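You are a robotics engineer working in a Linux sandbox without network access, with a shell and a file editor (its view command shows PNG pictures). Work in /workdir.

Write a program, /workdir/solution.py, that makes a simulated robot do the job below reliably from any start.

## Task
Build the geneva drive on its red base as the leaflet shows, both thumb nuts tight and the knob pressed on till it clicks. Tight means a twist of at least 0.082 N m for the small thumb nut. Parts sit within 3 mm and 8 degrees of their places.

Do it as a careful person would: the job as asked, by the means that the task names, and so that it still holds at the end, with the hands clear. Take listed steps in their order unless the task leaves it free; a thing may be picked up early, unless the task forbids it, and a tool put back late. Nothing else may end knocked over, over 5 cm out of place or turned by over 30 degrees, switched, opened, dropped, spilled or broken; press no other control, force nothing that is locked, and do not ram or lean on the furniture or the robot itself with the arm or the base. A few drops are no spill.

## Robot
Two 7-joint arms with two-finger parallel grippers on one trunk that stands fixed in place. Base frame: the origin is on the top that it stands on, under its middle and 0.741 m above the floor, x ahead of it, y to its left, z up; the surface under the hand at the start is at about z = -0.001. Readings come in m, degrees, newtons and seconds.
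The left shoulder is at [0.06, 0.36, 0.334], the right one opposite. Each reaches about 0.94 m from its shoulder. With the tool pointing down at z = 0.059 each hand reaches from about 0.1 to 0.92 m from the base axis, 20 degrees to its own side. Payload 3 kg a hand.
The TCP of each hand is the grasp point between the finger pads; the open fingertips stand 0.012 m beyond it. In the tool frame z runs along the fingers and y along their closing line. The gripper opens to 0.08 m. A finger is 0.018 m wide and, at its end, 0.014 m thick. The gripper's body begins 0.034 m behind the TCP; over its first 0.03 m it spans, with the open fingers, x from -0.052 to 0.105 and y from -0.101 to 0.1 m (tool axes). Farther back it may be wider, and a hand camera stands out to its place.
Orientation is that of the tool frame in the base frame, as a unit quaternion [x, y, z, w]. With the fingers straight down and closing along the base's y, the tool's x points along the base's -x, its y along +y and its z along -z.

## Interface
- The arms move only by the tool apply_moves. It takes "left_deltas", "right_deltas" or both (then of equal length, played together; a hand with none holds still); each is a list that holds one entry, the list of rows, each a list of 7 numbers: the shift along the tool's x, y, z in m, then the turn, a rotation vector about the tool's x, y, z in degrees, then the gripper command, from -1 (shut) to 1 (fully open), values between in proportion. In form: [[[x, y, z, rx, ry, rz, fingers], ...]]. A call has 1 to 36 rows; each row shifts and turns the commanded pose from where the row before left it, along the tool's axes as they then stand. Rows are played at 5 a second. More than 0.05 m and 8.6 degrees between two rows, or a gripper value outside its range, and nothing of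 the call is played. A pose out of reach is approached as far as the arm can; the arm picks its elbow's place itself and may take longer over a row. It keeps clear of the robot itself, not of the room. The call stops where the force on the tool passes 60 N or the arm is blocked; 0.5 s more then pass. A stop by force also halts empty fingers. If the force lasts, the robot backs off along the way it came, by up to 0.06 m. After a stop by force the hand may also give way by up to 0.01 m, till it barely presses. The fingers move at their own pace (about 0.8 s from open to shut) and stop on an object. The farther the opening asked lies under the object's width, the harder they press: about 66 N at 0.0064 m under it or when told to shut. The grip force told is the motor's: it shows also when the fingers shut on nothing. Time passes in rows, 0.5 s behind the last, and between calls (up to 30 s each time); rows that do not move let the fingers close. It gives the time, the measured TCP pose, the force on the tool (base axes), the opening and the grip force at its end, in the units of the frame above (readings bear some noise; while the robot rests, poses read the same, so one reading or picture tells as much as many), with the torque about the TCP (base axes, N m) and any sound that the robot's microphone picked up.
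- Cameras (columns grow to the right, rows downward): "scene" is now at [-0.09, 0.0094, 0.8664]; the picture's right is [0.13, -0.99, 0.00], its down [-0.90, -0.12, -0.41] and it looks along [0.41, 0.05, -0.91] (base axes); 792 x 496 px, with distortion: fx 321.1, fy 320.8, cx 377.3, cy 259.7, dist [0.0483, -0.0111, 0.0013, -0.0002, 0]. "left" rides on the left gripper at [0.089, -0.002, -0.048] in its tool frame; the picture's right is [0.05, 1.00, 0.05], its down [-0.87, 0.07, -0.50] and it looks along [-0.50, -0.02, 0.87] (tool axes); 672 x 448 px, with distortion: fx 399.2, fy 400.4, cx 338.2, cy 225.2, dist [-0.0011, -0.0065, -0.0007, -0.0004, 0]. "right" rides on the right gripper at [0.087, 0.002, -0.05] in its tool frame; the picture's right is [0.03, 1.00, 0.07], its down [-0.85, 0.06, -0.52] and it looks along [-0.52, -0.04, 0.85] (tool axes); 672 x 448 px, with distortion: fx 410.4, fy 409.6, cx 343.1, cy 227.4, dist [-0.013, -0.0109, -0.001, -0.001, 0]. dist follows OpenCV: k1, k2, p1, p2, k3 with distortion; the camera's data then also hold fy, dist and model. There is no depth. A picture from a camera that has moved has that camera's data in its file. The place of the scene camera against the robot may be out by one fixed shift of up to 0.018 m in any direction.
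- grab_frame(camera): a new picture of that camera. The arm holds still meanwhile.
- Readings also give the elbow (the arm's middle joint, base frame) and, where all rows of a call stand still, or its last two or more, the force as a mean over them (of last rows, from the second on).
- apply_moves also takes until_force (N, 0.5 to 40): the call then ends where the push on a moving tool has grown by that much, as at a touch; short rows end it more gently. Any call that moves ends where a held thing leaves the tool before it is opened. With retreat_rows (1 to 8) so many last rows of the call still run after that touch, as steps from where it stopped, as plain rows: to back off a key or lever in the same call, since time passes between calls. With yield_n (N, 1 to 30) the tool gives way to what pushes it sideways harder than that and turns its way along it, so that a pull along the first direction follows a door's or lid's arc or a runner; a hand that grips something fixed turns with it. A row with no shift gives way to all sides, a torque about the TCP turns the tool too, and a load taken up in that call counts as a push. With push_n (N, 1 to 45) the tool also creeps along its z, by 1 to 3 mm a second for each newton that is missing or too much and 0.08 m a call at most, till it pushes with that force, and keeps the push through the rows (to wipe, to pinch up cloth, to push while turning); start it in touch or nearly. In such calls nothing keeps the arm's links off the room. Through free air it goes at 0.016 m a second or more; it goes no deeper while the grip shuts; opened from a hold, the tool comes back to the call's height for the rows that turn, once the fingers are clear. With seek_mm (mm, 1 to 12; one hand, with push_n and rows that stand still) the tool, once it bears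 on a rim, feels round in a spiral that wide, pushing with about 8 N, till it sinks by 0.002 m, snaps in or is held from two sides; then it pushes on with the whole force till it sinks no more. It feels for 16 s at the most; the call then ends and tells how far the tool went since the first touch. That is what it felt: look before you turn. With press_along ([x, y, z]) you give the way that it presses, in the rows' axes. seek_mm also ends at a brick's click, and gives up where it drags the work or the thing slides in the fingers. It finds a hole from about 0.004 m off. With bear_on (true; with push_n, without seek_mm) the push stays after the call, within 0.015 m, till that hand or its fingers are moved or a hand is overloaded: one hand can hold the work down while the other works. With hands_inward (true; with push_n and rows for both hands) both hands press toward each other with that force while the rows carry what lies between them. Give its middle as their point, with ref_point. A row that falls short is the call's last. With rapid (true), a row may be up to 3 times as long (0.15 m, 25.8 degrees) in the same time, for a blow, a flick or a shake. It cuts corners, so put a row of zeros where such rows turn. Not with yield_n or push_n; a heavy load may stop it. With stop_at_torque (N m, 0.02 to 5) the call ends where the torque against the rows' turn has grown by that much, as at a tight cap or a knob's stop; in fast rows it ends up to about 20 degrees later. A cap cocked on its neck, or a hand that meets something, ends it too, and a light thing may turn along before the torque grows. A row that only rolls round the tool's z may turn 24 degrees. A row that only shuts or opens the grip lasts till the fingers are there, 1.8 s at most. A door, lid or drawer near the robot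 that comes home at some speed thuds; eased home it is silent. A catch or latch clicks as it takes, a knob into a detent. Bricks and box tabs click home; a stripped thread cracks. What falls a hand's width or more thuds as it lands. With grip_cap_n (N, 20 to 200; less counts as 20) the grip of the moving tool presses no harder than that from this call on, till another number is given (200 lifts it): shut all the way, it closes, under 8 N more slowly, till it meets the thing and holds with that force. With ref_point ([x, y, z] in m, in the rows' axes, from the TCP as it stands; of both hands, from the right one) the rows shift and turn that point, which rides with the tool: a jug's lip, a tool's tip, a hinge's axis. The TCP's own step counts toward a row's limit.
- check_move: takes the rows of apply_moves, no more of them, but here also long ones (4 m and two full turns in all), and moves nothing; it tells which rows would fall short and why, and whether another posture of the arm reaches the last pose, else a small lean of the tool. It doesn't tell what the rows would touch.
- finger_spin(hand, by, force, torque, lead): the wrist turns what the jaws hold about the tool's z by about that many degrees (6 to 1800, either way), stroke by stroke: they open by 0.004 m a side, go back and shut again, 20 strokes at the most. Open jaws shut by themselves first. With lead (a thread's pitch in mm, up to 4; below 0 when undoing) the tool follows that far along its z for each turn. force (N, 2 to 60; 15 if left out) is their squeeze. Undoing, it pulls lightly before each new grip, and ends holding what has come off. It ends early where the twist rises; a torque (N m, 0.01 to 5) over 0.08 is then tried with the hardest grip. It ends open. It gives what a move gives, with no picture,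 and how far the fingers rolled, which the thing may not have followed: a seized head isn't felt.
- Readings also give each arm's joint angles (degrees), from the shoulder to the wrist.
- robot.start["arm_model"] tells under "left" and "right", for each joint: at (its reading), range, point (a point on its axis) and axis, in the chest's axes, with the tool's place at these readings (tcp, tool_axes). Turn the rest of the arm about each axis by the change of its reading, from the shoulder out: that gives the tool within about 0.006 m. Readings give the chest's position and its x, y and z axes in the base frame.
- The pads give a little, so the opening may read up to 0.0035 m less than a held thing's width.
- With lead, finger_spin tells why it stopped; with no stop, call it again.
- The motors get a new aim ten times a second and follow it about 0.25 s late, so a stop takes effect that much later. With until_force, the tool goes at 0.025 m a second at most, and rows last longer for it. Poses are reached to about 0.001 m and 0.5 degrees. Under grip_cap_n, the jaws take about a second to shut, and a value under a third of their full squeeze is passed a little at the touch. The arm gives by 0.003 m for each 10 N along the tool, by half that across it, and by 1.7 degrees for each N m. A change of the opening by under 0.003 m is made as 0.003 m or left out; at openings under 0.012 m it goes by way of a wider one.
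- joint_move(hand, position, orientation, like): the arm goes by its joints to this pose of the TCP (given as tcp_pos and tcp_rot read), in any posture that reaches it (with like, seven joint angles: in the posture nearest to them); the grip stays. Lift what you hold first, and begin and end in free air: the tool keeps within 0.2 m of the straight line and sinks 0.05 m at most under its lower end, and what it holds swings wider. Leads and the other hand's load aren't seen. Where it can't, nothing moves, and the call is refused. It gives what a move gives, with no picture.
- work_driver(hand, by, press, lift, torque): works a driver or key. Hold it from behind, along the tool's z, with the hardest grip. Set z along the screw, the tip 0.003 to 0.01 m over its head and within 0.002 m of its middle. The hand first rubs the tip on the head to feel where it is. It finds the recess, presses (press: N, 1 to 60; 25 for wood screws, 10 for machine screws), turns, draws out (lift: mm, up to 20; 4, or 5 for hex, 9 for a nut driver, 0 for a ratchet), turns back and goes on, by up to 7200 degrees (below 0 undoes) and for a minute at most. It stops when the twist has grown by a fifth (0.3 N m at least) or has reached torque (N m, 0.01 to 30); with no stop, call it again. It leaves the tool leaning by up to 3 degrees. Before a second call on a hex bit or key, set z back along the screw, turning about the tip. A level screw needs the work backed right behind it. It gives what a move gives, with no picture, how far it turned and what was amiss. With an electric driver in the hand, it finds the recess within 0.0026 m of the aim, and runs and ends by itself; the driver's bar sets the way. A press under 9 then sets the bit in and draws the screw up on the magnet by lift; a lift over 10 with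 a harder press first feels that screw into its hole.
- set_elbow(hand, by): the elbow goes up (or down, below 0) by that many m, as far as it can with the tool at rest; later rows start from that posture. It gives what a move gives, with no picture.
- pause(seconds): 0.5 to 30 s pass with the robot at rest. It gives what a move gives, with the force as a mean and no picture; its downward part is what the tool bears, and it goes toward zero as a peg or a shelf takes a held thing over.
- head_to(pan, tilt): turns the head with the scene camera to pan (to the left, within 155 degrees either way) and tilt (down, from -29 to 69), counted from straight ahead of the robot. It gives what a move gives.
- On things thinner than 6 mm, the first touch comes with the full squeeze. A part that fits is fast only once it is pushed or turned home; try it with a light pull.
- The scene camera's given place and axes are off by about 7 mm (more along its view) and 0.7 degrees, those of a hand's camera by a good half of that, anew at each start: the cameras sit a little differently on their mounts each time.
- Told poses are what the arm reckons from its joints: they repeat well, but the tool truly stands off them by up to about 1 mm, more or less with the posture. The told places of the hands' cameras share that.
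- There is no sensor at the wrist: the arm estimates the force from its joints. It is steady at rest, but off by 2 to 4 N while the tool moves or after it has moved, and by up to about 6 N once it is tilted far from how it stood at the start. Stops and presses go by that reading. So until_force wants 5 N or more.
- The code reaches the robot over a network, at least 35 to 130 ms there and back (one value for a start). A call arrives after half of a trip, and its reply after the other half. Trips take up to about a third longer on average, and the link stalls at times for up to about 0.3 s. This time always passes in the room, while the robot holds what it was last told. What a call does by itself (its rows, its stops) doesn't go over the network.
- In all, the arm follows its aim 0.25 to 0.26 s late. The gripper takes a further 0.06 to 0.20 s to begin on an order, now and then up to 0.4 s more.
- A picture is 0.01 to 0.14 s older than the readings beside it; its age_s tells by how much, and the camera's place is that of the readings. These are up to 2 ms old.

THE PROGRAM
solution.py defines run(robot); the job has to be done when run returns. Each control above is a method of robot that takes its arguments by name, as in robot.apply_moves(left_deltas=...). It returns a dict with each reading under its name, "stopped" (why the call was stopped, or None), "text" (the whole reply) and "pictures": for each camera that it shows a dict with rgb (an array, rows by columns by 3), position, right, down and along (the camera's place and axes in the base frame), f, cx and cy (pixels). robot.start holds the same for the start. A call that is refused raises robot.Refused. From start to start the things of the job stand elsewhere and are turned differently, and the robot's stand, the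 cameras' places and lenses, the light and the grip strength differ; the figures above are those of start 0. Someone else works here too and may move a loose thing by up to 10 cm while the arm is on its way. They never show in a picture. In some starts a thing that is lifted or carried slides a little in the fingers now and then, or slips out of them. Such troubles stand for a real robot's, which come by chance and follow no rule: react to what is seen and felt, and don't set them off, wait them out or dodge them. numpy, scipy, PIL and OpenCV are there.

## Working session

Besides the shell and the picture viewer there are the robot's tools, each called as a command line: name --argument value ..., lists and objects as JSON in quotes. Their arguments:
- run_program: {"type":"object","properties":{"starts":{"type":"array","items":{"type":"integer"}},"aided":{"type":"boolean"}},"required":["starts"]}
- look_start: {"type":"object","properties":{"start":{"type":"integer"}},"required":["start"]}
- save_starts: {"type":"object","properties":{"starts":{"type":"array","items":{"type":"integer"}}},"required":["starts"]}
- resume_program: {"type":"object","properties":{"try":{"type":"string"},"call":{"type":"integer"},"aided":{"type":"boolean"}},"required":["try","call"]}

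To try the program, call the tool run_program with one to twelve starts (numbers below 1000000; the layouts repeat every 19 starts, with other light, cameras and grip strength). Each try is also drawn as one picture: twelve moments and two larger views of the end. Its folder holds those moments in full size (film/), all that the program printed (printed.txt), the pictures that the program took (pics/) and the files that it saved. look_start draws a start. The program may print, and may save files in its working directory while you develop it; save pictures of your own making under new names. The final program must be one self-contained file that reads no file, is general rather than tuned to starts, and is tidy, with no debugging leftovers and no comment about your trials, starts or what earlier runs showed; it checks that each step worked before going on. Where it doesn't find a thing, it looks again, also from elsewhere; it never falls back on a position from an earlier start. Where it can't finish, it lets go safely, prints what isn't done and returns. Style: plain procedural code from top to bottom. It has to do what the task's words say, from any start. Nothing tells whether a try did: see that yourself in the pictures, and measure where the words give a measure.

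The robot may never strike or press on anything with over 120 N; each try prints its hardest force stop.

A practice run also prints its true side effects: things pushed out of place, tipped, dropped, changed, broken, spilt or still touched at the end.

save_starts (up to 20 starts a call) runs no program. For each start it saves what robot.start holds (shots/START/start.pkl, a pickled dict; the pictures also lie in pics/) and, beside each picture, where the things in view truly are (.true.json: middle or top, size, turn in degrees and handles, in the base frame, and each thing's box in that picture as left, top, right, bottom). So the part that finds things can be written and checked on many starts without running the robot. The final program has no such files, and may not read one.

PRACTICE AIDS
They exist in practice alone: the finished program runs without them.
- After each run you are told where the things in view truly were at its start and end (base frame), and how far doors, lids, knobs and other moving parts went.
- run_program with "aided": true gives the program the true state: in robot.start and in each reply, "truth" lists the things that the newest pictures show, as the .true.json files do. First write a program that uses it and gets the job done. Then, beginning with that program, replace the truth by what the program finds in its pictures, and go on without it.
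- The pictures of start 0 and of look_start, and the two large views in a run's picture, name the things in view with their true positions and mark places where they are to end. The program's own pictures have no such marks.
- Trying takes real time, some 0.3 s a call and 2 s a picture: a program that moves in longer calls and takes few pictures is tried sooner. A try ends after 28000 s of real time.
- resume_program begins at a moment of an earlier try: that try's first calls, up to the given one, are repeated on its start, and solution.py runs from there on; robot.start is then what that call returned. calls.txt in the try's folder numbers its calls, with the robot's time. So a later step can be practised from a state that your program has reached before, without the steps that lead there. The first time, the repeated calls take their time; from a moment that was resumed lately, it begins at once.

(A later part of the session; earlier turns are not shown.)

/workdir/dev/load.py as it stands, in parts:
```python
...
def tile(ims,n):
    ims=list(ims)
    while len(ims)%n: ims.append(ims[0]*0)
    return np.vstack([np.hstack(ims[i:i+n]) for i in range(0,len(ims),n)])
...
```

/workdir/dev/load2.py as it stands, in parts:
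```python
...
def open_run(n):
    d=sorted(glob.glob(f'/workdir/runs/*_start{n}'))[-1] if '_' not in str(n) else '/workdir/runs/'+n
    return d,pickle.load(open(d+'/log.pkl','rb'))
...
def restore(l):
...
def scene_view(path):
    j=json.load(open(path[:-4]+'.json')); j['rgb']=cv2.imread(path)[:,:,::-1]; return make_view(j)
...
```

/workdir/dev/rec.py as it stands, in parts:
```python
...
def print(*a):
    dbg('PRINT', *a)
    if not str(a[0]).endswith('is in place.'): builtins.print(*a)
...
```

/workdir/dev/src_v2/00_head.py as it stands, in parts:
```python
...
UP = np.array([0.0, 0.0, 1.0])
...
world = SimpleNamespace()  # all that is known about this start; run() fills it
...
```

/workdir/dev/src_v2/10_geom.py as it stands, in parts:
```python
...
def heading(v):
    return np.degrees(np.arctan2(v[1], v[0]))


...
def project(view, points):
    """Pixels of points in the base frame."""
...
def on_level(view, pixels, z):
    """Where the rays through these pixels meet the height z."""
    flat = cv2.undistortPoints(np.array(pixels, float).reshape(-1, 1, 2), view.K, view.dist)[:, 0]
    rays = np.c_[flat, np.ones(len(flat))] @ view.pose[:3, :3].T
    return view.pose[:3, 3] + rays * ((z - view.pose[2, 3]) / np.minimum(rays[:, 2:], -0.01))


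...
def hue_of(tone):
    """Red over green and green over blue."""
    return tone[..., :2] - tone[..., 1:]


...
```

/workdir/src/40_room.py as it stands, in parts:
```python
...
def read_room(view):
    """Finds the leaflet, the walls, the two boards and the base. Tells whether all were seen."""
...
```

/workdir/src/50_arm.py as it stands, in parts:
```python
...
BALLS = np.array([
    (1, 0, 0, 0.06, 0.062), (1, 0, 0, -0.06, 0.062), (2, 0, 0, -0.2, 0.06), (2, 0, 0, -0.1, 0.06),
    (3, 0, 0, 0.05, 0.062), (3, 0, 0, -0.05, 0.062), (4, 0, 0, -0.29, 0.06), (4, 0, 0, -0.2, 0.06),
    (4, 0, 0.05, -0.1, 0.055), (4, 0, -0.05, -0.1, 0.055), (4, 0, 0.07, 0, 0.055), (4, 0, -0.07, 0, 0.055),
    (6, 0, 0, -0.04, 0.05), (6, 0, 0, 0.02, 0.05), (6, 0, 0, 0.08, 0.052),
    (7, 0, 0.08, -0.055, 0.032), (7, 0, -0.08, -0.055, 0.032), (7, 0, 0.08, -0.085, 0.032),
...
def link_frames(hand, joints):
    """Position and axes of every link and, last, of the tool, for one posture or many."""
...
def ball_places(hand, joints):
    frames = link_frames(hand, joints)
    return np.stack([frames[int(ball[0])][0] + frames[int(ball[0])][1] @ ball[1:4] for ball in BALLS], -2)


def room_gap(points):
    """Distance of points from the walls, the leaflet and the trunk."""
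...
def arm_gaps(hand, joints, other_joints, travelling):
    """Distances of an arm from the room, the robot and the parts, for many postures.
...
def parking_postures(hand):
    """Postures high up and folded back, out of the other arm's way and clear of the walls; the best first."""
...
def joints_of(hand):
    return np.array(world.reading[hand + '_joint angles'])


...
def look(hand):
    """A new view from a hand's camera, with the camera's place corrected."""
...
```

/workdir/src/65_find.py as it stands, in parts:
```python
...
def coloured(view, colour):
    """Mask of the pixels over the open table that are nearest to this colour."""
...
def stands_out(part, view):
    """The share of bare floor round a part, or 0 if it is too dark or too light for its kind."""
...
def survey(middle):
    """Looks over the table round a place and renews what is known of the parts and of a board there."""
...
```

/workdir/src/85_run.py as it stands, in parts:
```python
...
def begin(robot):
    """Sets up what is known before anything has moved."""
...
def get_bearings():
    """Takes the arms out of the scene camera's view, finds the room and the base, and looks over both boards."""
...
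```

```bash
cd /workdir && grep -B3 -A1 "PRINT the right arm was\|PRINT the nut does\|PRINT the fingers" runs/015_start7[67]/debug.txt -h | cut -c1-200; grep REFUSED runs/015*/debug.txt | cut -c10-330
```

```text
[74 t111 v20]     take share 0.08 [ 0.69 -0.04 -0.04]
[74 t111 v20] PRINT the short collar is no longer where it was
[78 t121 v20]     joint_move {} [ 283.9 -227.2  812.3] F [1.5, 1.1, 0.3] stopped (right hand): the arm was blocked (forearm on something outside); the commanded po  
[78 t121 v20] PRINT the right arm was stopped: stopped (right hand): the arm was blocked (forearm on something outside); the commanded pose is now the measured one
[89 t132 v24] survey [0.25 0.4  0.02] [('lock cam', [346.0, 236.0, 20.0], 206), ('drive arm', [438.0, 403.0, 28.0], 136), ('short collar', [288.0, 307.0, 17.0], 266), ('tall collar', [388.0, 423.0, 23
--
[307 t474 v67]     model 0.64 3231 [-0.92 -0.28  0.1 ] [ 0.02  0.13 -0.22] drive -0.7
[308 t476 v67]     screw to [289.94  99.21  87.05]
[309 t478 v67]     apply_moves {'until_force': 6} [289.5  99.5  98.9] F [-0.5, 1.0, 0.0] stopped in row 3 (left hand): the force on the tool changed by as much as was asked; the c  
[309 t478 v67] PRINT the nut does not find its post
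[310 t479 v67] set_down [0.41 0.36 0.01] 0
--
[154 t238 v40] close lock cam ('lock cam', array([202.23, 339.16,  14.64]), 'lean', 0, 'share', 0.74, 0.77, 2)
[154 t238 v40] take lock cam left tilt -15 w 27.7 cost 7.1 [  46.   18.  -52.  162. -145.  -26.  -33.]
[166 t262 v41]     take share 0.75 [-0.65 -0.82  0.18]
[168 t264 v41] PRINT the fingers do not get round the lock cam
[181 t279 v45] survey [0.2  0.34 0.01] [('lock cam', [202.0, 339.0, 14.0], 1353), ('drive pin', [455.0, 205.0, -4.0], 34)]
start82/debug.txt:[274 t428 v60] REFUSED right [-35.7, 15.0, 49.5, 162.7, 148.1, -26.4, 21.9] [-31.9, 4.8, 38.2, 161.2, 125.2, -8.9, -10.8] [-30.9, -24.8, 0.7, 119.8, 0.2, 85.3, -75.3] [[142.42  67.84  56.95 466.88 115.43]]
start82/debug.txt:[276 t430 v60] REFUSED right [-34.4, 12.1, 52.0, 154.7, 120.9, -12.2, -10.1] [-21.6, 7.7, 36.9, 153.3, 71.5, 8.5, -80.5] [-30.9, -24.8, 0.7, 119.8, 0.2, 85.3, -75.3] [[104.42 132.29 104.52 458.8  128.45]]
start82/debug.txt:[278 t432 v60] REFUSED right [-15.6, 9.8, 51.6, 152.2, 102.7, -7.0, -28.4] [-5.7, 7.1, 38.1, 153.2, 63.9, 8.1, -89.0] [-30.9, -24.8, 0.7, 119.8, 0.2, 85.3, -75.4] [[ 54.   137.38 109.22 378.54 137.36]]
start82/debug.txt:[279 t432 v60] REFUSED right [-15.6, 9.8, 51.6, 152.2, 102.7, -7.0, -28.4] [13.4, 5.8, 8.2, 156.6, 61.2, 12.1, -94.7] [-30.9, -24.8, 0.7, 119.8, 0.2, 85.3, -75.4] [[101.53 118.45 124.37 426.57 119.63]]
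start83/debug.txt:[249 t391 v86] REFUSED right [49.9, 12.9, 1.8, 112.0, 6.7, 22.5, -88.9] [67.7, 31.8, 13.2, 117.9, 15.2, 24.4, -75.0] [-31.2, -25.0, 1.0, 120.0, 0.3, 84.9, -75.0] [[ 28.94  20.82 319.44  11.27  61.09]]
start83/debug.txt:[252 t395 v86] REFUSED right [58.2, 19.2, 6.6, 116.7, 13.6, 24.9, -76.8] [67.7, 31.8, 13.2, 117.9, 15.2, 24.4, -75.0] [-31.2, -25.0, 1.0, 120.0, 0.3, 84.9, -75.1] [[ 28.94  20.82 319.44  11.27  61.09]]
start83/debug.txt:[255 t398 v86] REFUSED right [58.5, 21.9, 7.1, 117.2, 4.6, 24.5, -75.8] [67.7, 31.8, 13.2, 117.9, 15.2, 24.4, -75.0] [-31.1, -25.0, 1.0, 120.0, 0.3, 84.9, -75.0] [[ 28.94  20.82 319.44  11.3   61.09]]
start83/debug.txt:[261 t408 v86] REFUSED left [31.8, -2.4, -42.1, 156.1, -84.8, 7.5, -38.4] [62.1, 7.0, -58.5, 166.4, -118.7, -17.8, -26.8] [-0.3, -39.8, 0.2, 119.9, 0.1, 100.1, -45.3] [[168.48  46.51  11.65 447.13  70.83]]
start84/debug.txt:[98 t154 v29] REFUSED right [54.8, -11.0, -0.7, 169.4, 1.2, 21.6, -91.1] [66.9, 34.6, 4.9, 121.7, -20.4, -6.1, -169.0] [-30.5, -25.0, 0.4, 120.0, 0.1, 85.0, -74.9] [[ 31.54  11.02 309.29  57.12  81.06]]
start84/debug.txt:[101 t158 v29] REFUSED right [65.4, 15.2, -1.8, 128.1, -5.8, -1.5, -157.2] [66.9, 34.6, 4.9, 121.7, -20.4, -6.1, -169.0] [-30.5, -25.0, 0.4, 120.0, 0.1, 84.9, -74.9] [[ 31.54  11.02 309.29  57.12  81.06]]
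start84/debug.txt:[104 t162 v29] REFUSED right [64.0, 30.3, -15.1, 124.9, -16.4, 3.3, -167.9] [66.9, 34.6, 4.9, 121.7, -20.4, -6.1, -169.0] [-30.5, -25.0, 0.4, 120.0, 0.1, 84.9, -74.9] [[ 31.54  11.02 309.29  57.12  81.06]]
```

```bash
cd /workdir && ls runs/015_start80/pics | tail -22 | tr '\n' ' '; cat runs/015_start80/pics/$(ls runs/015_start80/pics | grep -v true | grep json | tail -1) | cut -c1-700; sed -n 60,92p runs/015_start80/calls.txt | tr '\n' ';'
```

```text
069_right.json 069_right.png 074_right.json 074_right.png 079_right.json 079_right.png 087_right.json 087_right.png 090_right.json 090_right.png 092_right.json 092_right.png 097_right.json 097_right.png 102_right.json 102_right.png 104_right.json 104_right.png 107_right.json 107_right.png 109_right.json 109_right.png {"position": [0.3152, -0.1807, 0.2695], "right": [0.002, 0.9975, 0.0702], "down": [0.9961, -0.0083, 0.0885], "along": [0.0889, 0.0697, -0.9936], "f": 376.9, "cx": 349.1, "cy": 223.6, "fy": 377.6, "dist": [-0.012, -0.0065, -0.0005, 0.0015, 0], "model": "radial", "age_s": 0.085}
60 97.9 s joint_move;61 98.1 s grab_frame;62 101.3 s joint_move;63 103.5 s apply_moves;64 105.3 s apply_moves;65 105.4 s grab_frame;66 106.3 s apply_moves;67 108.1 s apply_moves;68 109.6 s apply_moves;69 110.9 s joint_move;70 113.8 s joint_move;71 115.0 s joint_move;72 115.2 s grab_frame;73 116.7 s joint_move;74 116.9 s grab_frame;75 118.5 s joint_move;76 118.6 s grab_frame;77 120.0 s joint_move;78 123.0 s joint_move;79 124.3 s joint_move;80 124.5 s grab_frame;81 131.6 s joint_move;82 133.4 s joint_move;83 134.6 s joint_move;84 134.7 s grab_frame;85 136.9 s joint_move;86 137.0 s grab_frame;87 138.5 s joint_move;88 138.7 s grab_frame;89 141.1 s joint_move;90 141.2 s grab_frame;
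```

View /workdir/runs/015_start80/film.png

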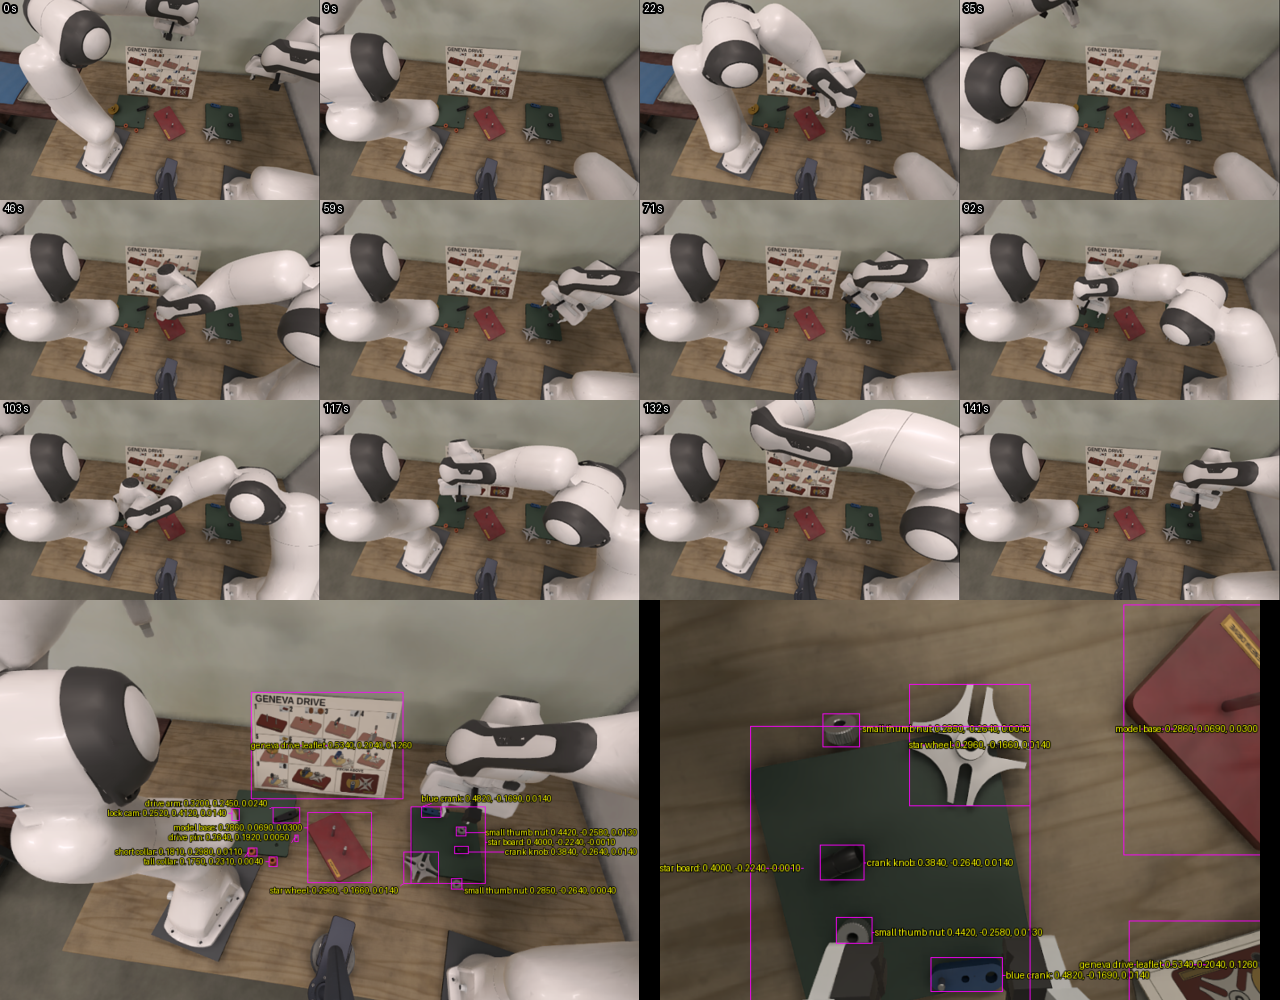

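save_starts --starts '[80]'

```text
shots/80: start.pkl, pics/000_scene.true.json, pics/000_right.true.json, pics/000_left.true.json
```

```bash
cd /workdir && cat > dev/t18.py <<'P'
exec(open('/workdir/dev/load2.py').read())
import resource
pics=[p for p in sorted(glob.glob('/workdir/runs/015_start80/pics/*.png'))]
print([p.split('/')[-1][:-4] for p in pics])
def pic(p):
    j=json.load(open(p[:-4]+'.json')); j['rgb']=cv2.imread(p)[:,:,::-1].copy(); return j
st=pickle.load(open('/workdir/shots/80/start.pkl','rb'))
q=[p for p in pics if '/000_' not in p]
class R:
    start=st; Refused=KeyError
    def grab_frame(s,camera): return {'pictures':{camera:pic(q.pop(0))}}
begin(R())
def park(h): pass
def view_of(*a,**k): return look(q[0].split('_')[-1][:-4])
def mem(t): print(t,resource.getrusage(0).ru_maxrss//1024,'MB',round(time.process_time(),1),[(p.kind,(p.middle*1000).round().tolist()) for p in world.loose],flush=True)
get_bearings(); mem('bear')
del q[:3]
survey(np.array([0.18,0.3,0])); mem('s1')
survey(world.boards[0][:3,3]); mem('s2')
P
timeout 200 python3 dev/t18.py; free -m
```

```text
['000_left', '000_right', '000_scene', '006_scene', '011_left', '014_left', '019_left', '024_left', '026_left', '034_right', '036_right', '039_right', '041_right', '043_right', '046_right', '048_right', '050_right', '052_right', '059_right', '062_right', '064_right', '066_right', '069_right', '074_right', '079_right', '087_right', '090_right', '092_right', '097_right', '102_right', '104_right', '107_right', '109_right']
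bear 332 MB 22.6 [('crank', [482.0, -168.0, 14.0]), ('star wheel', [296.0, -167.0, 14.0]), ('knob', [384.0, -264.0, 13.0]), ('nut', [443.0, -257.0, 12.0]), ('nut', [286.0, -265.0, 3.0]), ('lock cam', [253.0, 413.0, 14.0]), ('tall collar', [177.0, 231.0, 3.0]), ('short collar', [182.0, 298.0, 10.0]), ('drive arm', [321.0, 246.0, 24.0]), ('nut', [404.0, 381.0, 5.0]), ('drive pin', [266.0, 193.0, 4.0])]
s1 439 MB 42.5 [('crank', [482.0, -168.0, 14.0]), ('star wheel', [296.0, -167.0, 14.0]), ('knob', [384.0, -264.0, 13.0]), ('nut', [443.0, -257.0, 12.0]), ('nut', [286.0, -265.0, 3.0]), ('drive arm', [321.0, 246.0, 24.0]), ('nut', [404.0, 381.0, 5.0]), ('lock cam', [252.0, 413.0, 13.0]), ('short collar', [-126.0, 239.0, 3.0]), ('tall collar', [177.0, 231.0, 3.0]), ('drive pin', [265.0, 194.0, 4.0])]
s2 488 MB 62.6 [('drive arm', [321.0, 246.0, 24.0]), ('nut', [404.0, 381.0, 5.0]), ('lock cam', [252.0, 413.0, 13.0]), ('short collar', [-126.0, 239.0, 3.0]), ('tall collar', [177.0, 231.0, 3.0]), ('drive pin', [265.0, 194.0, 4.0]), ('crank', [482.0, -169.0, 15.0]), ('star wheel', [296.0, -167.0, 15.0]), ('nut', [442.0, -257.0, 12.0]), ('knob', [489.0, -36.0, 2.0]), ('knob', [384.0, -264.0, 14.0]), ('nut', [286.0, -264.0, 6.0])]
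               total        used        free      shared  buff/cache   available
Mem:            3983         337        3305          13         566        3646
Swap:              0           0           0
```

View /workdir/dev/a.png

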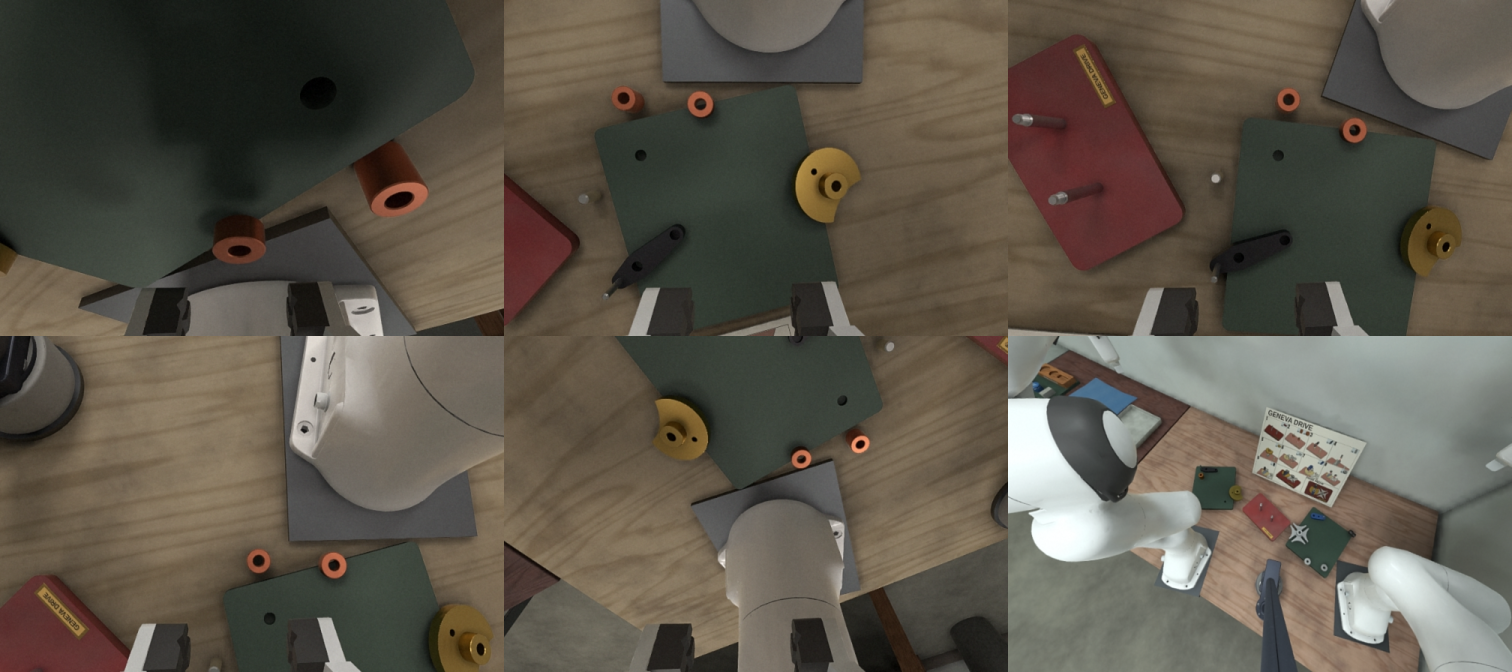

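```bash
cd /workdir && sed -n 76,81p runs/015_start76/calls.txt | tr '\n' ';'; cat > solution.py <<'P'
def run(robot):
    print(robot.start['text'][:900])
    robot.head_to(pan=-60, tilt=35)
    robot.grab_frame(camera='scene')
P
python3 - <<'P'
s=open('/workdir/dev/t18.py').read()
s=s[:s.index("survey(np.array")]+'''
idf=identify
def identify(k,v,sp,vs,*a):
    p=idf(k,v,sp,vs,*a); print(k,len(sp),on_level(v,sp.mean(0),0.01)[0],p and (p.kind,p.middle,p.share,p.weight,stands_out(p,v))); return p
survey(np.array([0.18,0.3,0]))
'''
exec(s)
P
```

```text
76 112.2 s apply_moves;77 115.0 s joint_move;78 117.8 s joint_move;79 120.6 s joint_move;80 121.7 s joint_move;81 123.3 s joint_move;['000_left', '000_right', '000_scene', '006_scene', '011_left', '014_left', '019_left', '024_left', '026_left', '034_right', '036_right', '039_right', '041_right', '043_right', '046_right', '048_right', '050_right', '052_right', '059_right', '062_right', '064_right', '066_right', '069_right', '074_right', '079_right', '087_right', '090_right', '092_right', '097_right', '102_right', '104_right', '107_right', '109_right']
bear 331 MB 21.9 [('crank', [482.0, -168.0, 14.0]), ('star wheel', [296.0, -167.0, 14.0]), ('knob', [384.0, -264.0, 13.0]), ('nut', [443.0, -257.0, 12.0]), ('nut', [286.0, -265.0, 3.0]), ('lock cam', [253.0, 413.0, 14.0]), ('tall collar', [177.0, 231.0, 3.0]), ('short collar', [182.0, 298.0, 10.0]), ('drive arm', [321.0, 246.0, 24.0]), ('nut', [404.0, 381.0, 5.0]), ('drive pin', [266.0, 193.0, 4.0])]
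['lock cam'] 2137 [0.254 0.411 0.01 ] ('lock cam', array([0.252, 0.413, 0.013]), np.float64(0.588414692954086), np.float64(756.7632103924427), np.float64(0.9635494472662085))
['short collar', 'tall collar'] 220 [-0.118  0.233  0.01 ] ('short collar', array([-0.126,  0.239,  0.003]), np.float64(0.637827621938051), np.float64(37.60554252485414), np.float64(0.5227272727272727))
['short collar', 'tall collar'] 198 [0.188 0.235 0.01 ] ('tall collar', array([0.177, 0.231, 0.003]), np.float64(0.6015356869022656), np.float64(285.09691072037833), np.float64(0.9259911894273127))
['star wheel', 'drive arm', 'nut', 'knob', 'drive pin'] 5195 [-0.208  0.094  0.01 ] ('knob', array([-0.117,  0.205,  0.001]), np.float64(0.410020933021088), np.float64(23.926347792332585), np.float64(0.4427645788336933))
['star wheel', 'drive arm', 'nut', 'knob', 'drive pin'] 5110 [-0.21   0.092  0.01 ] ('drive pin', array([-0.475,  0.065, -0.002]), np.float64(0.3390987386753589), np.float64(8.061829619232183), np.float64(0.12903225806451613))
['star wheel', 'drive arm', 'nut', 'knob', 'drive pin'] 5110 [-0.21   0.092  0.01 ] ('drive pin', array([-0.475,  0.065, -0.002]), np.float64(0.3390987386753589), np.float64(8.061829619232183), np.float64(0.12903225806451613))
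['star wheel', 'drive arm', 'nut', 'knob', 'drive pin'] 2566 [0.032 0.785 0.01 ] ('knob', array([0.034, 0.878, 0.002]), np.float64(0.21816844559500145), np.float64(1.2692116457895581), np.float64(0.0))
['star wheel', 'drive arm', 'nut', 'knob', 'drive pin'] 1596 [0.374 0.259 0.01 ] ('drive pin', array([0.394, 0.247, 0.004]), np.float64(0.2030139554617454), np.float64(-5.449045140816793), np.float64(0.0))
['star wheel', 'drive arm', 'nut', 'knob', 'drive pin'] 1552 [-0.116  0.643  0.01 ] ('drive pin', array([-0.187,  0.625, -0.002]), np.float64(0.24777788361806438), np.float64(2.3434384979441987), 0.0)
['star wheel', 'drive arm', 'nut', 'knob', 'drive pin'] 1636 [0.246 0.28  0.01 ] ('drive pin', array([0.238, 0.291, 0.009]), np.float64(0.1324674188607453), np.float64(-60.81373785235385), np.float64(0.3911465892597968))
['star wheel', 'drive arm', 'nut', 'knob', 'drive pin'] 1566 [0.351 0.333 0.01 ] ('drive pin', array([0.366, 0.338, 0.009]), np.float64(0.19508697829708554), np.float64(-12.338329217463645), np.float64(0.012782694198623401))
['star wheel', 'drive arm', 'nut', 'knob', 'drive pin'] 1529 [0.377 0.411 0.01 ] ('knob', array([0.36 , 0.406, 0.013]), np.float64(0.32705425199280175), np.float64(16.73441499925081), np.float64(0.4378145219266715))
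['star wheel', 'drive arm', 'nut', 'knob', 'drive pin'] 1496 [0.245 0.148 0.01 ] ('drive pin', array([ 0.234,  0.153, -0.   ]), np.float64(0.16408643183931065), np.float64(-47.004321205533174), np.float64(0.519245283018868))
['star wheel', 'drive arm', 'nut', 'knob', 'drive pin'] 1462 [0.401 0.19  0.01 ] ('nut', array([0.399, 0.172, 0.005]), np.float64(0.3200554369901208), np.float64(18.067434772108967), np.float64(0.49372759856630827))
['star wheel', 'drive arm', 'nut', 'knob', 'drive pin'] 1222 [0.403 0.193 0.01 ] ('knob', array([0.393, 0.186, 0.002]), np.float64(0.3356694561012116), np.float64(18.61815287821519), np.float64(0.42689199118295373))
['star wheel', 'drive arm', 'nut', 'knob', 'drive pin'] 1271 [0.381 0.412 0.01 ] ('nut', array([0.36 , 0.42 , 0.018]), np.float64(0.2764974429396251), np.float64(7.034389905691981), np.float64(0.45439045183290705))
['star wheel', 'drive arm', 'nut', 'knob', 'drive pin'] 1031 [0.406 0.194 0.01 ] ('drive arm', array([0.429, 0.17 , 0.013]), np.float64(0.33097029701450814), np.float64(19.1734949144817), 0.0)
['drive arm', 'nut', 'knob', 'drive pin'] 822 [0.403 0.201 0.01 ] ('nut', array([0.409, 0.213, 0.005]), np.float64(0.32338993019495693), np.float64(16.395817727615288), np.float64(0.46190476190476193))
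['drive arm', 'nut', 'knob', 'drive pin'] 654 [0.402 0.197 0.01 ] ('drive pin', array([ 0.386,  0.198, -0.002]), np.float64(0.33295196999818205), np.float64(13.932171780976823), np.float64(0.5968489341983317))
['drive arm', 'nut', 'knob', 'drive pin'] 575 [0.405 0.196 0.01 ] ('nut', array([0.389, 0.204, 0.005]), np.float64(0.30212092521627376), np.float64(13.653914378587885), np.float64(0.6025641025641025))
['nut', 'knob', 'drive pin'] 433 [0.411 0.192 0.01 ] ('knob', array([0.413, 0.207, 0.002]), np.float64(0.2971136888080075), np.float64(13.14025731051786), np.float64(0.36119711042311664))
['nut', 'knob', 'drive pin'] 279 [-0.198  0.576  0.01 ] ('drive pin', array([-0.205,  0.611, -0.004]), np.float64(0.21859424998687263), np.float64(0.2570439185544853), np.float64(0.4879032258064516))
['nut', 'knob', 'drive pin'] 330 [0.227 0.381 0.01 ] ('drive pin', array([ 0.214,  0.392, -0.002]), np.float64(0.09156077605892292), np.float64(-6.0887595216373125), np.float64(0.5508658008658008))
['knob', 'drive pin'] 201 [0.194 0.284 0.01 ] ('drive pin', array([ 0.18 ,  0.294, -0.002]), np.float64(0.23249435094148915), np.float64(-2.017222027753945), np.float64(0.6787790697674418))
['drive pin'] 127 [0.264 0.19  0.01 ] ('drive pin', array([0.265, 0.194, 0.004]), np.float64(0.41903980272744135), np.float64(68.86394290256385), np.float64(1.0))
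['drive pin'] 114 [0.231 0.242 0.01 ] ('drive pin', array([0.236, 0.245, 0.016]), np.float64(0.16754886258976087), np.float64(-38.64980988437226), np.float64(0.9774614472123369))
['drive pin'] 112 [-0.116  0.257  0.01 ] ('drive pin', array([-0.128,  0.257, -0.004]), np.float64(0.3181416702590322), np.float64(8.052856931139019), np.float64(0.47904191616766467))
['drive pin'] 102 [0.227 0.239 0.01 ] ('drive pin', array([0.227, 0.239, 0.013]), np.float64(0.2059613262944646), np.float64(-15.221722712120425), np.float64(1.0))
```

resume_program --try "015_start76" --call 79

```text
start 76: the program ran to its end; ended at 123 s after 2 calls; force stops 0; side effects: none; picture: runs/017_start76/film.png
truly, at the start (base frame, m): model base middle [0.27, 0.07, 0.039], turned -123.0 degrees; short collar middle [0.249, 0.401, 0.018], turned 180.0 degrees; tall collar middle [0.388, 0.424, 0.023], turned 64.0 degrees; drive arm middle [0.435, 0.403, 0.032], turned -82.0 degrees; drive pin middle [0.278, 0.475, 0.012], turned -114.0 degrees; lock cam middle [0.345, 0.235, 0.02], turned -67.0 degrees; star wheel middle [0.223, -0.088, 0.022], turned 3.0 degrees; blue crank middle [0.317, -0.162, 0.022], turned 92.0 degrees; small thumb nut middle [0.116, -0.136, 0.02], turned -13.0 degrees; small thumb nut middle [0.108, -0.204, 0.02], turned 107.0 degrees; crank knob middle [0.275, -0.312, 0.021], turned -47.0 degrees; geneva drive leaflet middle [0.524, -0.039, 0.132], turned -103.0 degrees; cam board middle [0.356, 0.352, 0.006], turned -78.0 degrees
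truly, at the end (base frame, m): tall collar middle [0.388, 0.424, 0.023], turned 64.0 degrees; drive arm middle [0.435, 0.403, 0.032], turned -82.0 degrees; lock cam middle [0.345, 0.235, 0.02], turned -67.0 degrees; blue crank middle [0.317, -0.162, 0.022], turned 92.0 degrees; crank knob middle [0.275, -0.312, 0.021], turned -47.0 degrees
time: 120.6
left_tcp_pos: [0.4232, 0.5696, 0.4978]
left_tcp_rot: [0.381, 0.925, 0.001, 0.0]
left_contact_force: [0.0, 0.6, -1.2]
left_ft_torque: [-0.08, 0.07, -0.01]
left_finger_gap: 0.0799
left_grasp_force: 0.1
left_joint angles: [-31.1, -25.0, 0.8, 119.9, 0.4, 85.0, -75.2]
left_elbow: [0.0101, 0.329, 0.655]
right_tcp_pos: [0.2838, -0.2271, 0.8122]
right_tcp_rot: [-0.459, 0.805, -0.201, 0.318]
right_contact_force: [1.5, 1.1, 0.3]
right_ft_torque: [-0.07, -0.15, -0.16]
right_finger_gap: 0.0317
right_grasp_force: 0.1
right_joint angles: [34.3, -46.9, 7.4, 98.5, -23.4, 93.5, -27.3]
right_elbow: [-0.09, -0.45, 0.6099]
the right forearm leant on something, up to 131 N
chest position: [0.0001, -0.0, 0.3342]
chest axes: [[1.0, 0.0, 0.0], [0.0, 1.0, 0.0], [0.0, 0.0, 1.0]]
head pan, tilt: [12.9, 64.7]
hardest press of base, trunk or arm so far: 74 N
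stops so far: 1
stopped (right hand): the arm
```

```bash
cd /workdir && python3 - <<'P' 2>&1 | tail -22
s=open('/workdir/dev/t18.py').read()
s=s[:s.index("survey(np.array")].replace("get_bearings();","survey=lambda m:[view_of() for _ in range(4)]\nget_bearings();")+'''
print(world.wood,world.grey)
ims=[]
for i in range(4):
    v=view_of(); coloured(v,'red'); pal=np.uint8([[0,160,0],[0,0,255],[0,140,255],[0,255,255],[255,0,0],[255,255,255],[60,90,120],[0,0,0]])
    ims.append(pal[v.colours]); p=project(v,np.array([.1815+.008,.2975,.016])).astype(int); print(v.rgb[p[1],p[0]],hue_of(v.tone)[p[1],p[0]]-world.grey[v.hand])
d,L=open_run('015_start76'); restore(L[20]); print(world.walls)
q=np.array([[34.3, -46.9, 7.4, 98.5, -23.4, 93.5, -27.3]]); B=ball_places('right',q)[0]; print((room_gap(B)-BALLS[:,4]).round(3)); print(B[4:12])
v=scene_view(sorted(glob.glob('/workdir/runs/017_start76/pics/*scene.png'))[-1]); im=v.rgb[:,:,::-1].astype(np.uint8).copy()
for n,dist in world.walls:
    for p in project(v,np.array([n*dist+np.cross(n,UP)*s+world.table*UP for s in np.arange(-1,1,0.02)])): cv2.circle(im,tuple(np.int32(p)),2,(0,0,255),-1)
cv2.imwrite('dev/a.png',np.hstack([cv2.resize(tile(ims,2),(744,496),interpolation=cv2.INTER_AREA),im]))
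'''
exec(s)
P
```

```text
['000_left', '000_right', '000_scene', '006_scene', '011_left', '014_left', '019_left', '024_left', '026_left', '034_right', '036_right', '039_right', '041_right', '043_right', '046_right', '048_right', '050_right', '052_right', '059_right', '062_right', '064_right', '066_right', '069_right', '074_right', '079_right', '087_right', '090_right', '092_right', '097_right', '102_right', '104_right', '107_right', '109_right']
bear 284 MB 3.6 []
[0.149 0.143] {'left': array([-0.052,  0.143], dtype=float32), 'right': array([-0.015,  0.074], dtype=float32)}
[159.  88.  64.] [0.573 0.234]
[156.  87.  62.] [0.575 0.238]
[178. 100.  73.] [0.568 0.22 ]
[190. 110.  78.] [0.537 0.235]
[(array([ 0.966, -0.259,  0.   ]), np.float64(0.5880988526789075)), (array([-0.259, -0.966,  0.   ]), np.float64(0.48794021392834197))]
[ 0.133  0.055  0.032 -0.024 -0.061 -0.003 -0.005  0.056  0.164  0.093  0.103  0.146  0.136  0.159  0.185  0.178  0.203  0.163  0.223  0.217  0.219  0.245  0.214]
[[-0.059 -0.488  0.614]
 [-0.122 -0.411  0.605]
 [-0.08  -0.426  0.732]
 [-0.029 -0.377  0.787]
 [ 0.01  -0.281  0.829]
 [ 0.047 -0.365  0.869]
 [ 0.06  -0.21   0.883]
 [ 0.112 -0.327  0.938]]
```

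View /workdir/dev/a.png

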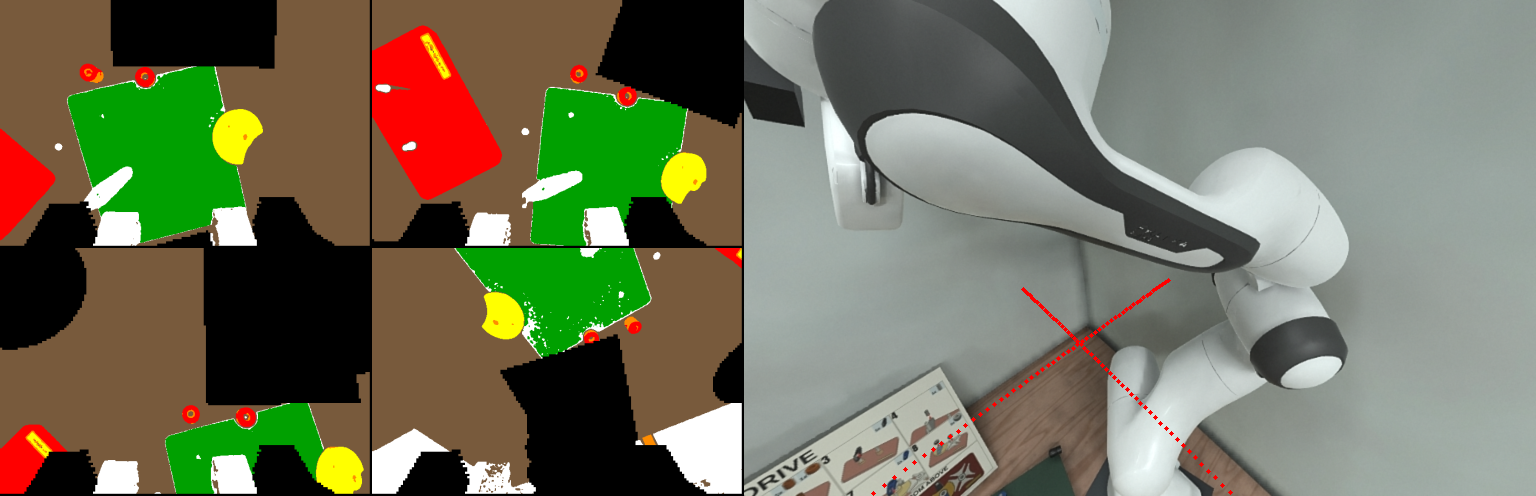

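```bash
cd /workdir && cat > dev/t19.py <<'P'
exec(open('/workdir/dev/load2.py').read())
for n in (76,77,78,79,81,82,83,84,85):
    d,L=open_run(f'015_start{n}'); restore(L[20]); W=world.walls
    q=world.parked['right']; g=(room_gap(ball_places('right',q))-BALLS[:,4])[4:]
    best=parking_postures('right')[0]; g2=(room_gap(ball_places('right',best))-BALLS[:,4])[4:]
    sc=sorted(glob.glob(d+'/pics/*scene.png')); world.table=0; out=[]
    for p in sc[:2]:
        read_room(scene_view(p)); out.append((round(heading(world.walls[0][0])),round(world.walls[0][1],3),round(world.walls[1][1],3)))
    print(n,q,round(g.min(),3),g.argmin()+4,'best',best[:4],round(g2.min(),3),np.array(out).tolist(),[round(float(w[1]),3) for w in W])
    if n==76:
        restore(L[20]); print(L[20]['hand'],joints_of('right'),L[21]['hand'],L[21]['world']['reading']['right_joint angles'])
P
python3 dev/t19.py
```

```text
76 [-10. -55.   0. 135.   0. 100. -55.] 0.025 4 best [-10. -40.   0. 120.] 0.025 [[-15.0, 0.588, 0.504], [-15.0, 0.588, 0.494]] [0.588, 0.488]
right [ 41.3  76.5  54.7  64.2 -47.2  56.6 -52.5] left [-11.3, -54.9, 0.6, 134.9, 0.6, 100.1, -55.7]
77 [-30. -55.   0. 135.   0. 100. -75.] 0.083 16 best [-30. -55.   0. 135.] 0.083 [[14.0, 0.652, 0.713], [14.0, 0.653, 0.714]] [0.653, 0.714]
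78 [-10. -40.   0. 120.   0. 100. -55.] 0.04 4 best [-10. -40.   0. 120.] 0.04 [[-15.0, 0.637, 0.505], [-15.0, 0.637, 0.496]] [0.637, 0.496]
79 [-20. -40.   0. 120.   0. 100. -65.] 0.049 20 best [-20. -40.   0. 120.] 0.049 [[-3.0, 0.681, 0.601], [-3.0, 0.682, 0.594]] [0.673, 0.594]
81 [-30. -40.   0. 120.   0. 100. -75.] 0.124 16 best [-30. -40.   0. 120.] 0.124 [[31.0, 0.56, 0.846], [31.0, 0.562, 0.846]] [0.555, 0.846]
82 [-20. -40.   0. 120.   0. 100. -65.] 0.056 20 best [-20. -40.   0. 120.] 0.056 [[2.0, 0.664, 0.628], [2.0, 0.664, 0.627]] [0.648, 0.627]
83 [  0. -40.   0. 120.   0. 100. -45.] 0.062 11 best [  0. -40.   0. 120.] 0.062 [[0.0, 0.675, 0.551], [0.0, 0.675, 0.547]] [0.675, 0.547]
84 [-30. -40.   0. 120.   0. 100. -75.] 0.076 16 best [-30. -40.   0. 120.] 0.076 [[5.0, 0.663, 0.714], [5.0, 0.665, 0.712]] [0.657, 0.712]
85 [-30. -40.   0. 120.   0. 100. -75.] 0.066 16 best [-30. -40.   0. 120.] 0.066 [[9.0, 0.695, 0.727], [9.0, 0.695, 0.728]] [0.677, 0.724]
```

```bash
cd /workdir && cat > dev/t19.py <<'P'
exec(open('/workdir/dev/load2.py').read())
d,L=open_run('015_start76'); restore(L[20])
a=joints_of('right'); b=world.parked['right']; o=joints_of('left')
q=np.linspace(a,b,13); print((arm_gaps('right',q,o,True)*1000).round()); print(link_frames('right',q)[-1][0].T)
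P
python3 dev/t19.py; sed -n 70,88p runs/015_start76/calls.txt | tr '\n' ';'; sed -n 1,12p runs/015_start76/debug.txt | cut -c1-200; cat > solution.py <<'P'
def run(robot):
    print(robot.start['right_joint angles'], robot.start['text'][-400:])
P
```

```text
[[121. 138. 117.  83.  63.  11. -35. -62. -65. -47. -11.  26.  25.]
 [ 38. 100. 148. 216. 309. 376. 433. 422. 401. 370. 321. 256. 204.]
 [373. 370. 367. 362. 357. 351. 345. 338. 323. 287. 252. 218. 184.]
 [ 20.  46.  95. 153. 210. 251. 312. 360. 391. 418. 440. 442. 444.]
 [ -5.  50.  94. 112. 164. 217. 222. 222. 222. 222. 222. 222. 222.]
 [  8.  63. 115. 148. 106.  82.  56.  36.  38.  60.  97. 145. 177.]]
[[ 0.258  0.323  0.387  0.447  0.496  0.531  0.546  0.541  0.516  0.473  0.419  0.358  0.297]
 [ 0.393  0.357  0.306  0.24   0.162  0.074 -0.019 -0.111 -0.198 -0.274 -0.334 -0.377 -0.402]
 [ 0.057  0.112  0.165  0.217  0.27   0.323  0.375  0.423  0.464  0.496  0.516  0.525  0.524]]
70 104.1 s joint_move;71 106.3 s joint_move;72 107.8 s joint_move;73 109.2 s apply_moves;74 111.0 s apply_moves;75 111.1 s grab_frame;76 112.2 s apply_moves;77 115.0 s joint_move;78 117.8 s joint_move;79 120.6 s joint_move;80 121.7 s joint_move;81 123.3 s joint_move;82 124.5 s joint_move;83 126.8 s joint_move;84 126.9 s grab_frame;85 128.5 s joint_move;86 128.6 s grab_frame;87 130.0 s joint_move;88 130.1 s grab_frame;[38 t51 v9] base [270.73  70.2   -0.45] -123.7 scale 1.0192 {'left': array([0.01, 0.04], dtype=float32), 'right': array([ 0.05, -0.01], dtype=float32)}
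[46 t59 v13] survey [ 0.22 -0.18 -0.  ] [('crank', [317.0, -163.0, 22.0], 439), ('star wheel', [224.0, -89.0, 21.0], 1230), ('nut', [108.0, -205.0, 20.0], 231), ('nut', [116.0, -135.0, 18.0], 177), ('
[57 t78 v17] survey [ 0.36  0.36 -0.  ] [('lock cam', [346.0, 236.0, 20.0], 206), ('short collar', [250.0, 401.0, 17.0], 146), ('tall collar', [391.0, 424.0, 23.0], 99), ('drive arm', [438.0, 403.0, 2
[64 t91 v19] close short collar ('short collar', array([249.52, 400.72,  17.74]), 'lean', 0, 'share', 0.77, 0.76, 2)
[64 t91 v19] take short collar right tilt -15 w 24.3 cost 4.6 [ 39.  76.  59.  65. -50.  59. -51.]
[74 t111 v20]     take share 0.08 [ 0.69 -0.04 -0.04]
[74 t111 v20] PRINT the short collar is no longer where it was
[78 t121 v20]     joint_move {} [ 283.9 -227.2  812.3] F [1.5, 1.1, 0.3] stopped (right hand): the arm was blocked (forearm on something outside); the commanded po  
[78 t121 v20] PRINT the right arm was stopped: stopped (right hand): the arm was blocked (forearm on something outside); the commanded pose is now the measured one
[89 t132 v24] survey [0.25 0.4  0.02] [('lock cam', [346.0, 236.0, 20.0], 206), ('drive arm', [438.0, 403.0, 28.0], 136), ('short collar', [288.0, 307.0, 17.0], 266), ('tall collar', [388.0, 423.0, 23
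[97 t146 v26] close short collar ('short collar', array([288.98, 308.45,  17.57]), 'lean', 0, 'share', 0.7, 0.74, 2)
[97 t146 v26] take short collar right tilt 0 w 24.3 cost 0.9 [ 49.  50.  27.  87. -27.  50.   9.]
```

resume_program --try "015_start76" --call 78

```text
start 76: the program ran to its end; ended at 118 s after 0 calls; force stops 0; side effects: none; picture: runs/018_start76/film.png
truly, at the start (base frame, m): model base middle [0.27, 0.07, 0.039], turned -123.0 degrees; short collar middle [0.249, 0.401, 0.018], turned 180.0 degrees; tall collar middle [0.388, 0.424, 0.023], turned 64.0 degrees; drive arm middle [0.435, 0.403, 0.032], turned -82.0 degrees; drive pin middle [0.278, 0.475, 0.012], turned -114.0 degrees; lock cam middle [0.345, 0.235, 0.02], turned -67.0 degrees; star wheel middle [0.223, -0.088, 0.022], turned 3.0 degrees; blue crank middle [0.317, -0.162, 0.022], turned 92.0 degrees; small thumb nut middle [0.116, -0.136, 0.02], turned -13.0 degrees; small thumb nut middle [0.108, -0.204, 0.02], turned 107.0 degrees; crank knob middle [0.275, -0.312, 0.021], turned -47.0 degrees; geneva drive leaflet middle [0.524, -0.039, 0.132], turned -103.0 degrees; cam board middle [0.356, 0.352, 0.006], turned -78.0 degrees
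truly, at the end (base frame, m): model base middle [0.27, 0.07, 0.039], turned -123.0 degrees; short collar middle [0.289, 0.309, 0.018], turned -166.0 degrees; tall collar middle [0.388, 0.424, 0.023], turned 64.0 degrees; drive arm middle [0.435, 0.403, 0.032], turned -82.0 degrees; drive pin middle [0.278, 0.475, 0.012], turned -114.0 degrees; lock cam middle [0.345, 0.235, 0.02], turned -67.0 degrees; star wheel middle [0.223, -0.088, 0.022], turned 3.0 degrees; blue crank middle [0.317, -0.162, 0.022], turned 92.0 degrees; small thumb nut middle [0.116, -0.136, 0.02], turned -13.0 degrees; small thumb nut middle [0.108, -0.204, 0.02], turned 107.0 degrees; crank knob middle [0.275, -0.312, 0.021], turned -47.0 degrees
[10.3, -10.6, 32.2, 76.8, -9.9, 75.3, -49.6] ght_tcp_rot: [0.68, -0.648, 0.153, -0.306]
right_contact_force: [1.8, 1.4, -0.7]
right_ft_torque: [-0.2, -0.29, -0.09]
right_finger_gap: 0.0317
right_grasp_force: 0.1
right_joint angles: [10.3, -10.6, 32.2, 76.8, -9.9, 75.3, -49.6]
right_elbow: [0.063, -0.315, 0.6569]
chest position: [0.0001, -0.0, 0.3342]
chest axes: [[1.0, 0.0, 0.0], [0.0, 1.0, 0.0], [0.0, 0.0, 1.0]]
head pan, tilt: [12.9, 64.7]
```

```bash
cd /workdir && cat >> dev/t19.py <<'P'
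m=np.array([10.3, -10.6, 32.2, 76.8, -9.9, 75.3, -49.6]); hit=np.array([34.3, -46.9, 7.4, 98.5, -23.4, 93.5, -27.3])
a=np.array([39.,76,59,65,-50,59,-51])
for q in (m-0.35*(b-a),m,m+0.35*(b-a),hit,m+1.2*(hit-m),m+1.5*(hit-m)):
    p,R=link_frames('right',q)[-1]; print(q,p,Rotation.from_matrix(R).as_quat(),(arm_gaps('right',q[None],o,True).T*1000).round())
P
python3 dev/t19.py | tail -6; grep -rn "joint_move" runs/00[2-9]*/printed.txt runs/01[0-3]*/printed.txt | head -5 | cut -c1-300
```

```text
[ 27.45  35.25  52.85  52.3  -27.4   60.95 -48.2 ] [0.475 0.307 0.625] [ 0.791 -0.496 -0.067 -0.352] [[109. 385. 382.  86. 222. 209.]]
[ 10.3 -10.6  32.2  76.8  -9.9  75.3 -49.6] [0.46  0.018 0.771] [ 0.681 -0.648  0.153 -0.306] [[ 84. 388. 376. 290. 222. 148.]]
[ -6.85 -56.45  11.55 101.3    7.6   89.65 -51.  ] [ 0.268 -0.253  0.813] [-0.446  0.811 -0.178  0.334] [[ 31.  63. 350. 397. 222. 264.]]
[ 34.3 -46.9   7.4  98.5 -23.4  93.5 -27.3] [ 0.284 -0.227  0.812] [-0.46   0.805 -0.201  0.318] [[-61.  97. 347. 402. 222. 255.]]
[ 39.1  -54.16   2.44 102.84 -26.1   97.14 -22.84] [ 0.264 -0.29   0.799] [-0.413  0.835 -0.175  0.318] [[-101.   79.  334.  446.  222.  258.]]
[ 46.3  -65.05  -5.   109.35 -30.15 102.6  -16.15] [ 0.25  -0.378  0.76 ] [-0.351  0.877 -0.12   0.307] [[-156.   62.  306.  514.  222.  187.]]
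runs/006_start9/printed.txt:3:tall collar -90 -20 joint_move was refused: it found no way there; nothing moved
runs/006_start9/printed.txt:7:tall collar 180 0 joint_move was refused: it found no way there; nothing moved
runs/006_start9/printed.txt:8:tall collar 180 -25 joint_move was refused: it found no way there; nothing moved
runs/006_start9/printed.txt:10:blue crank 180 0 joint_move was refused: it found no way there; nothing moved
runs/007_start15/printed.txt:38:joint_move was refused: it found no way there; nothing moved
```

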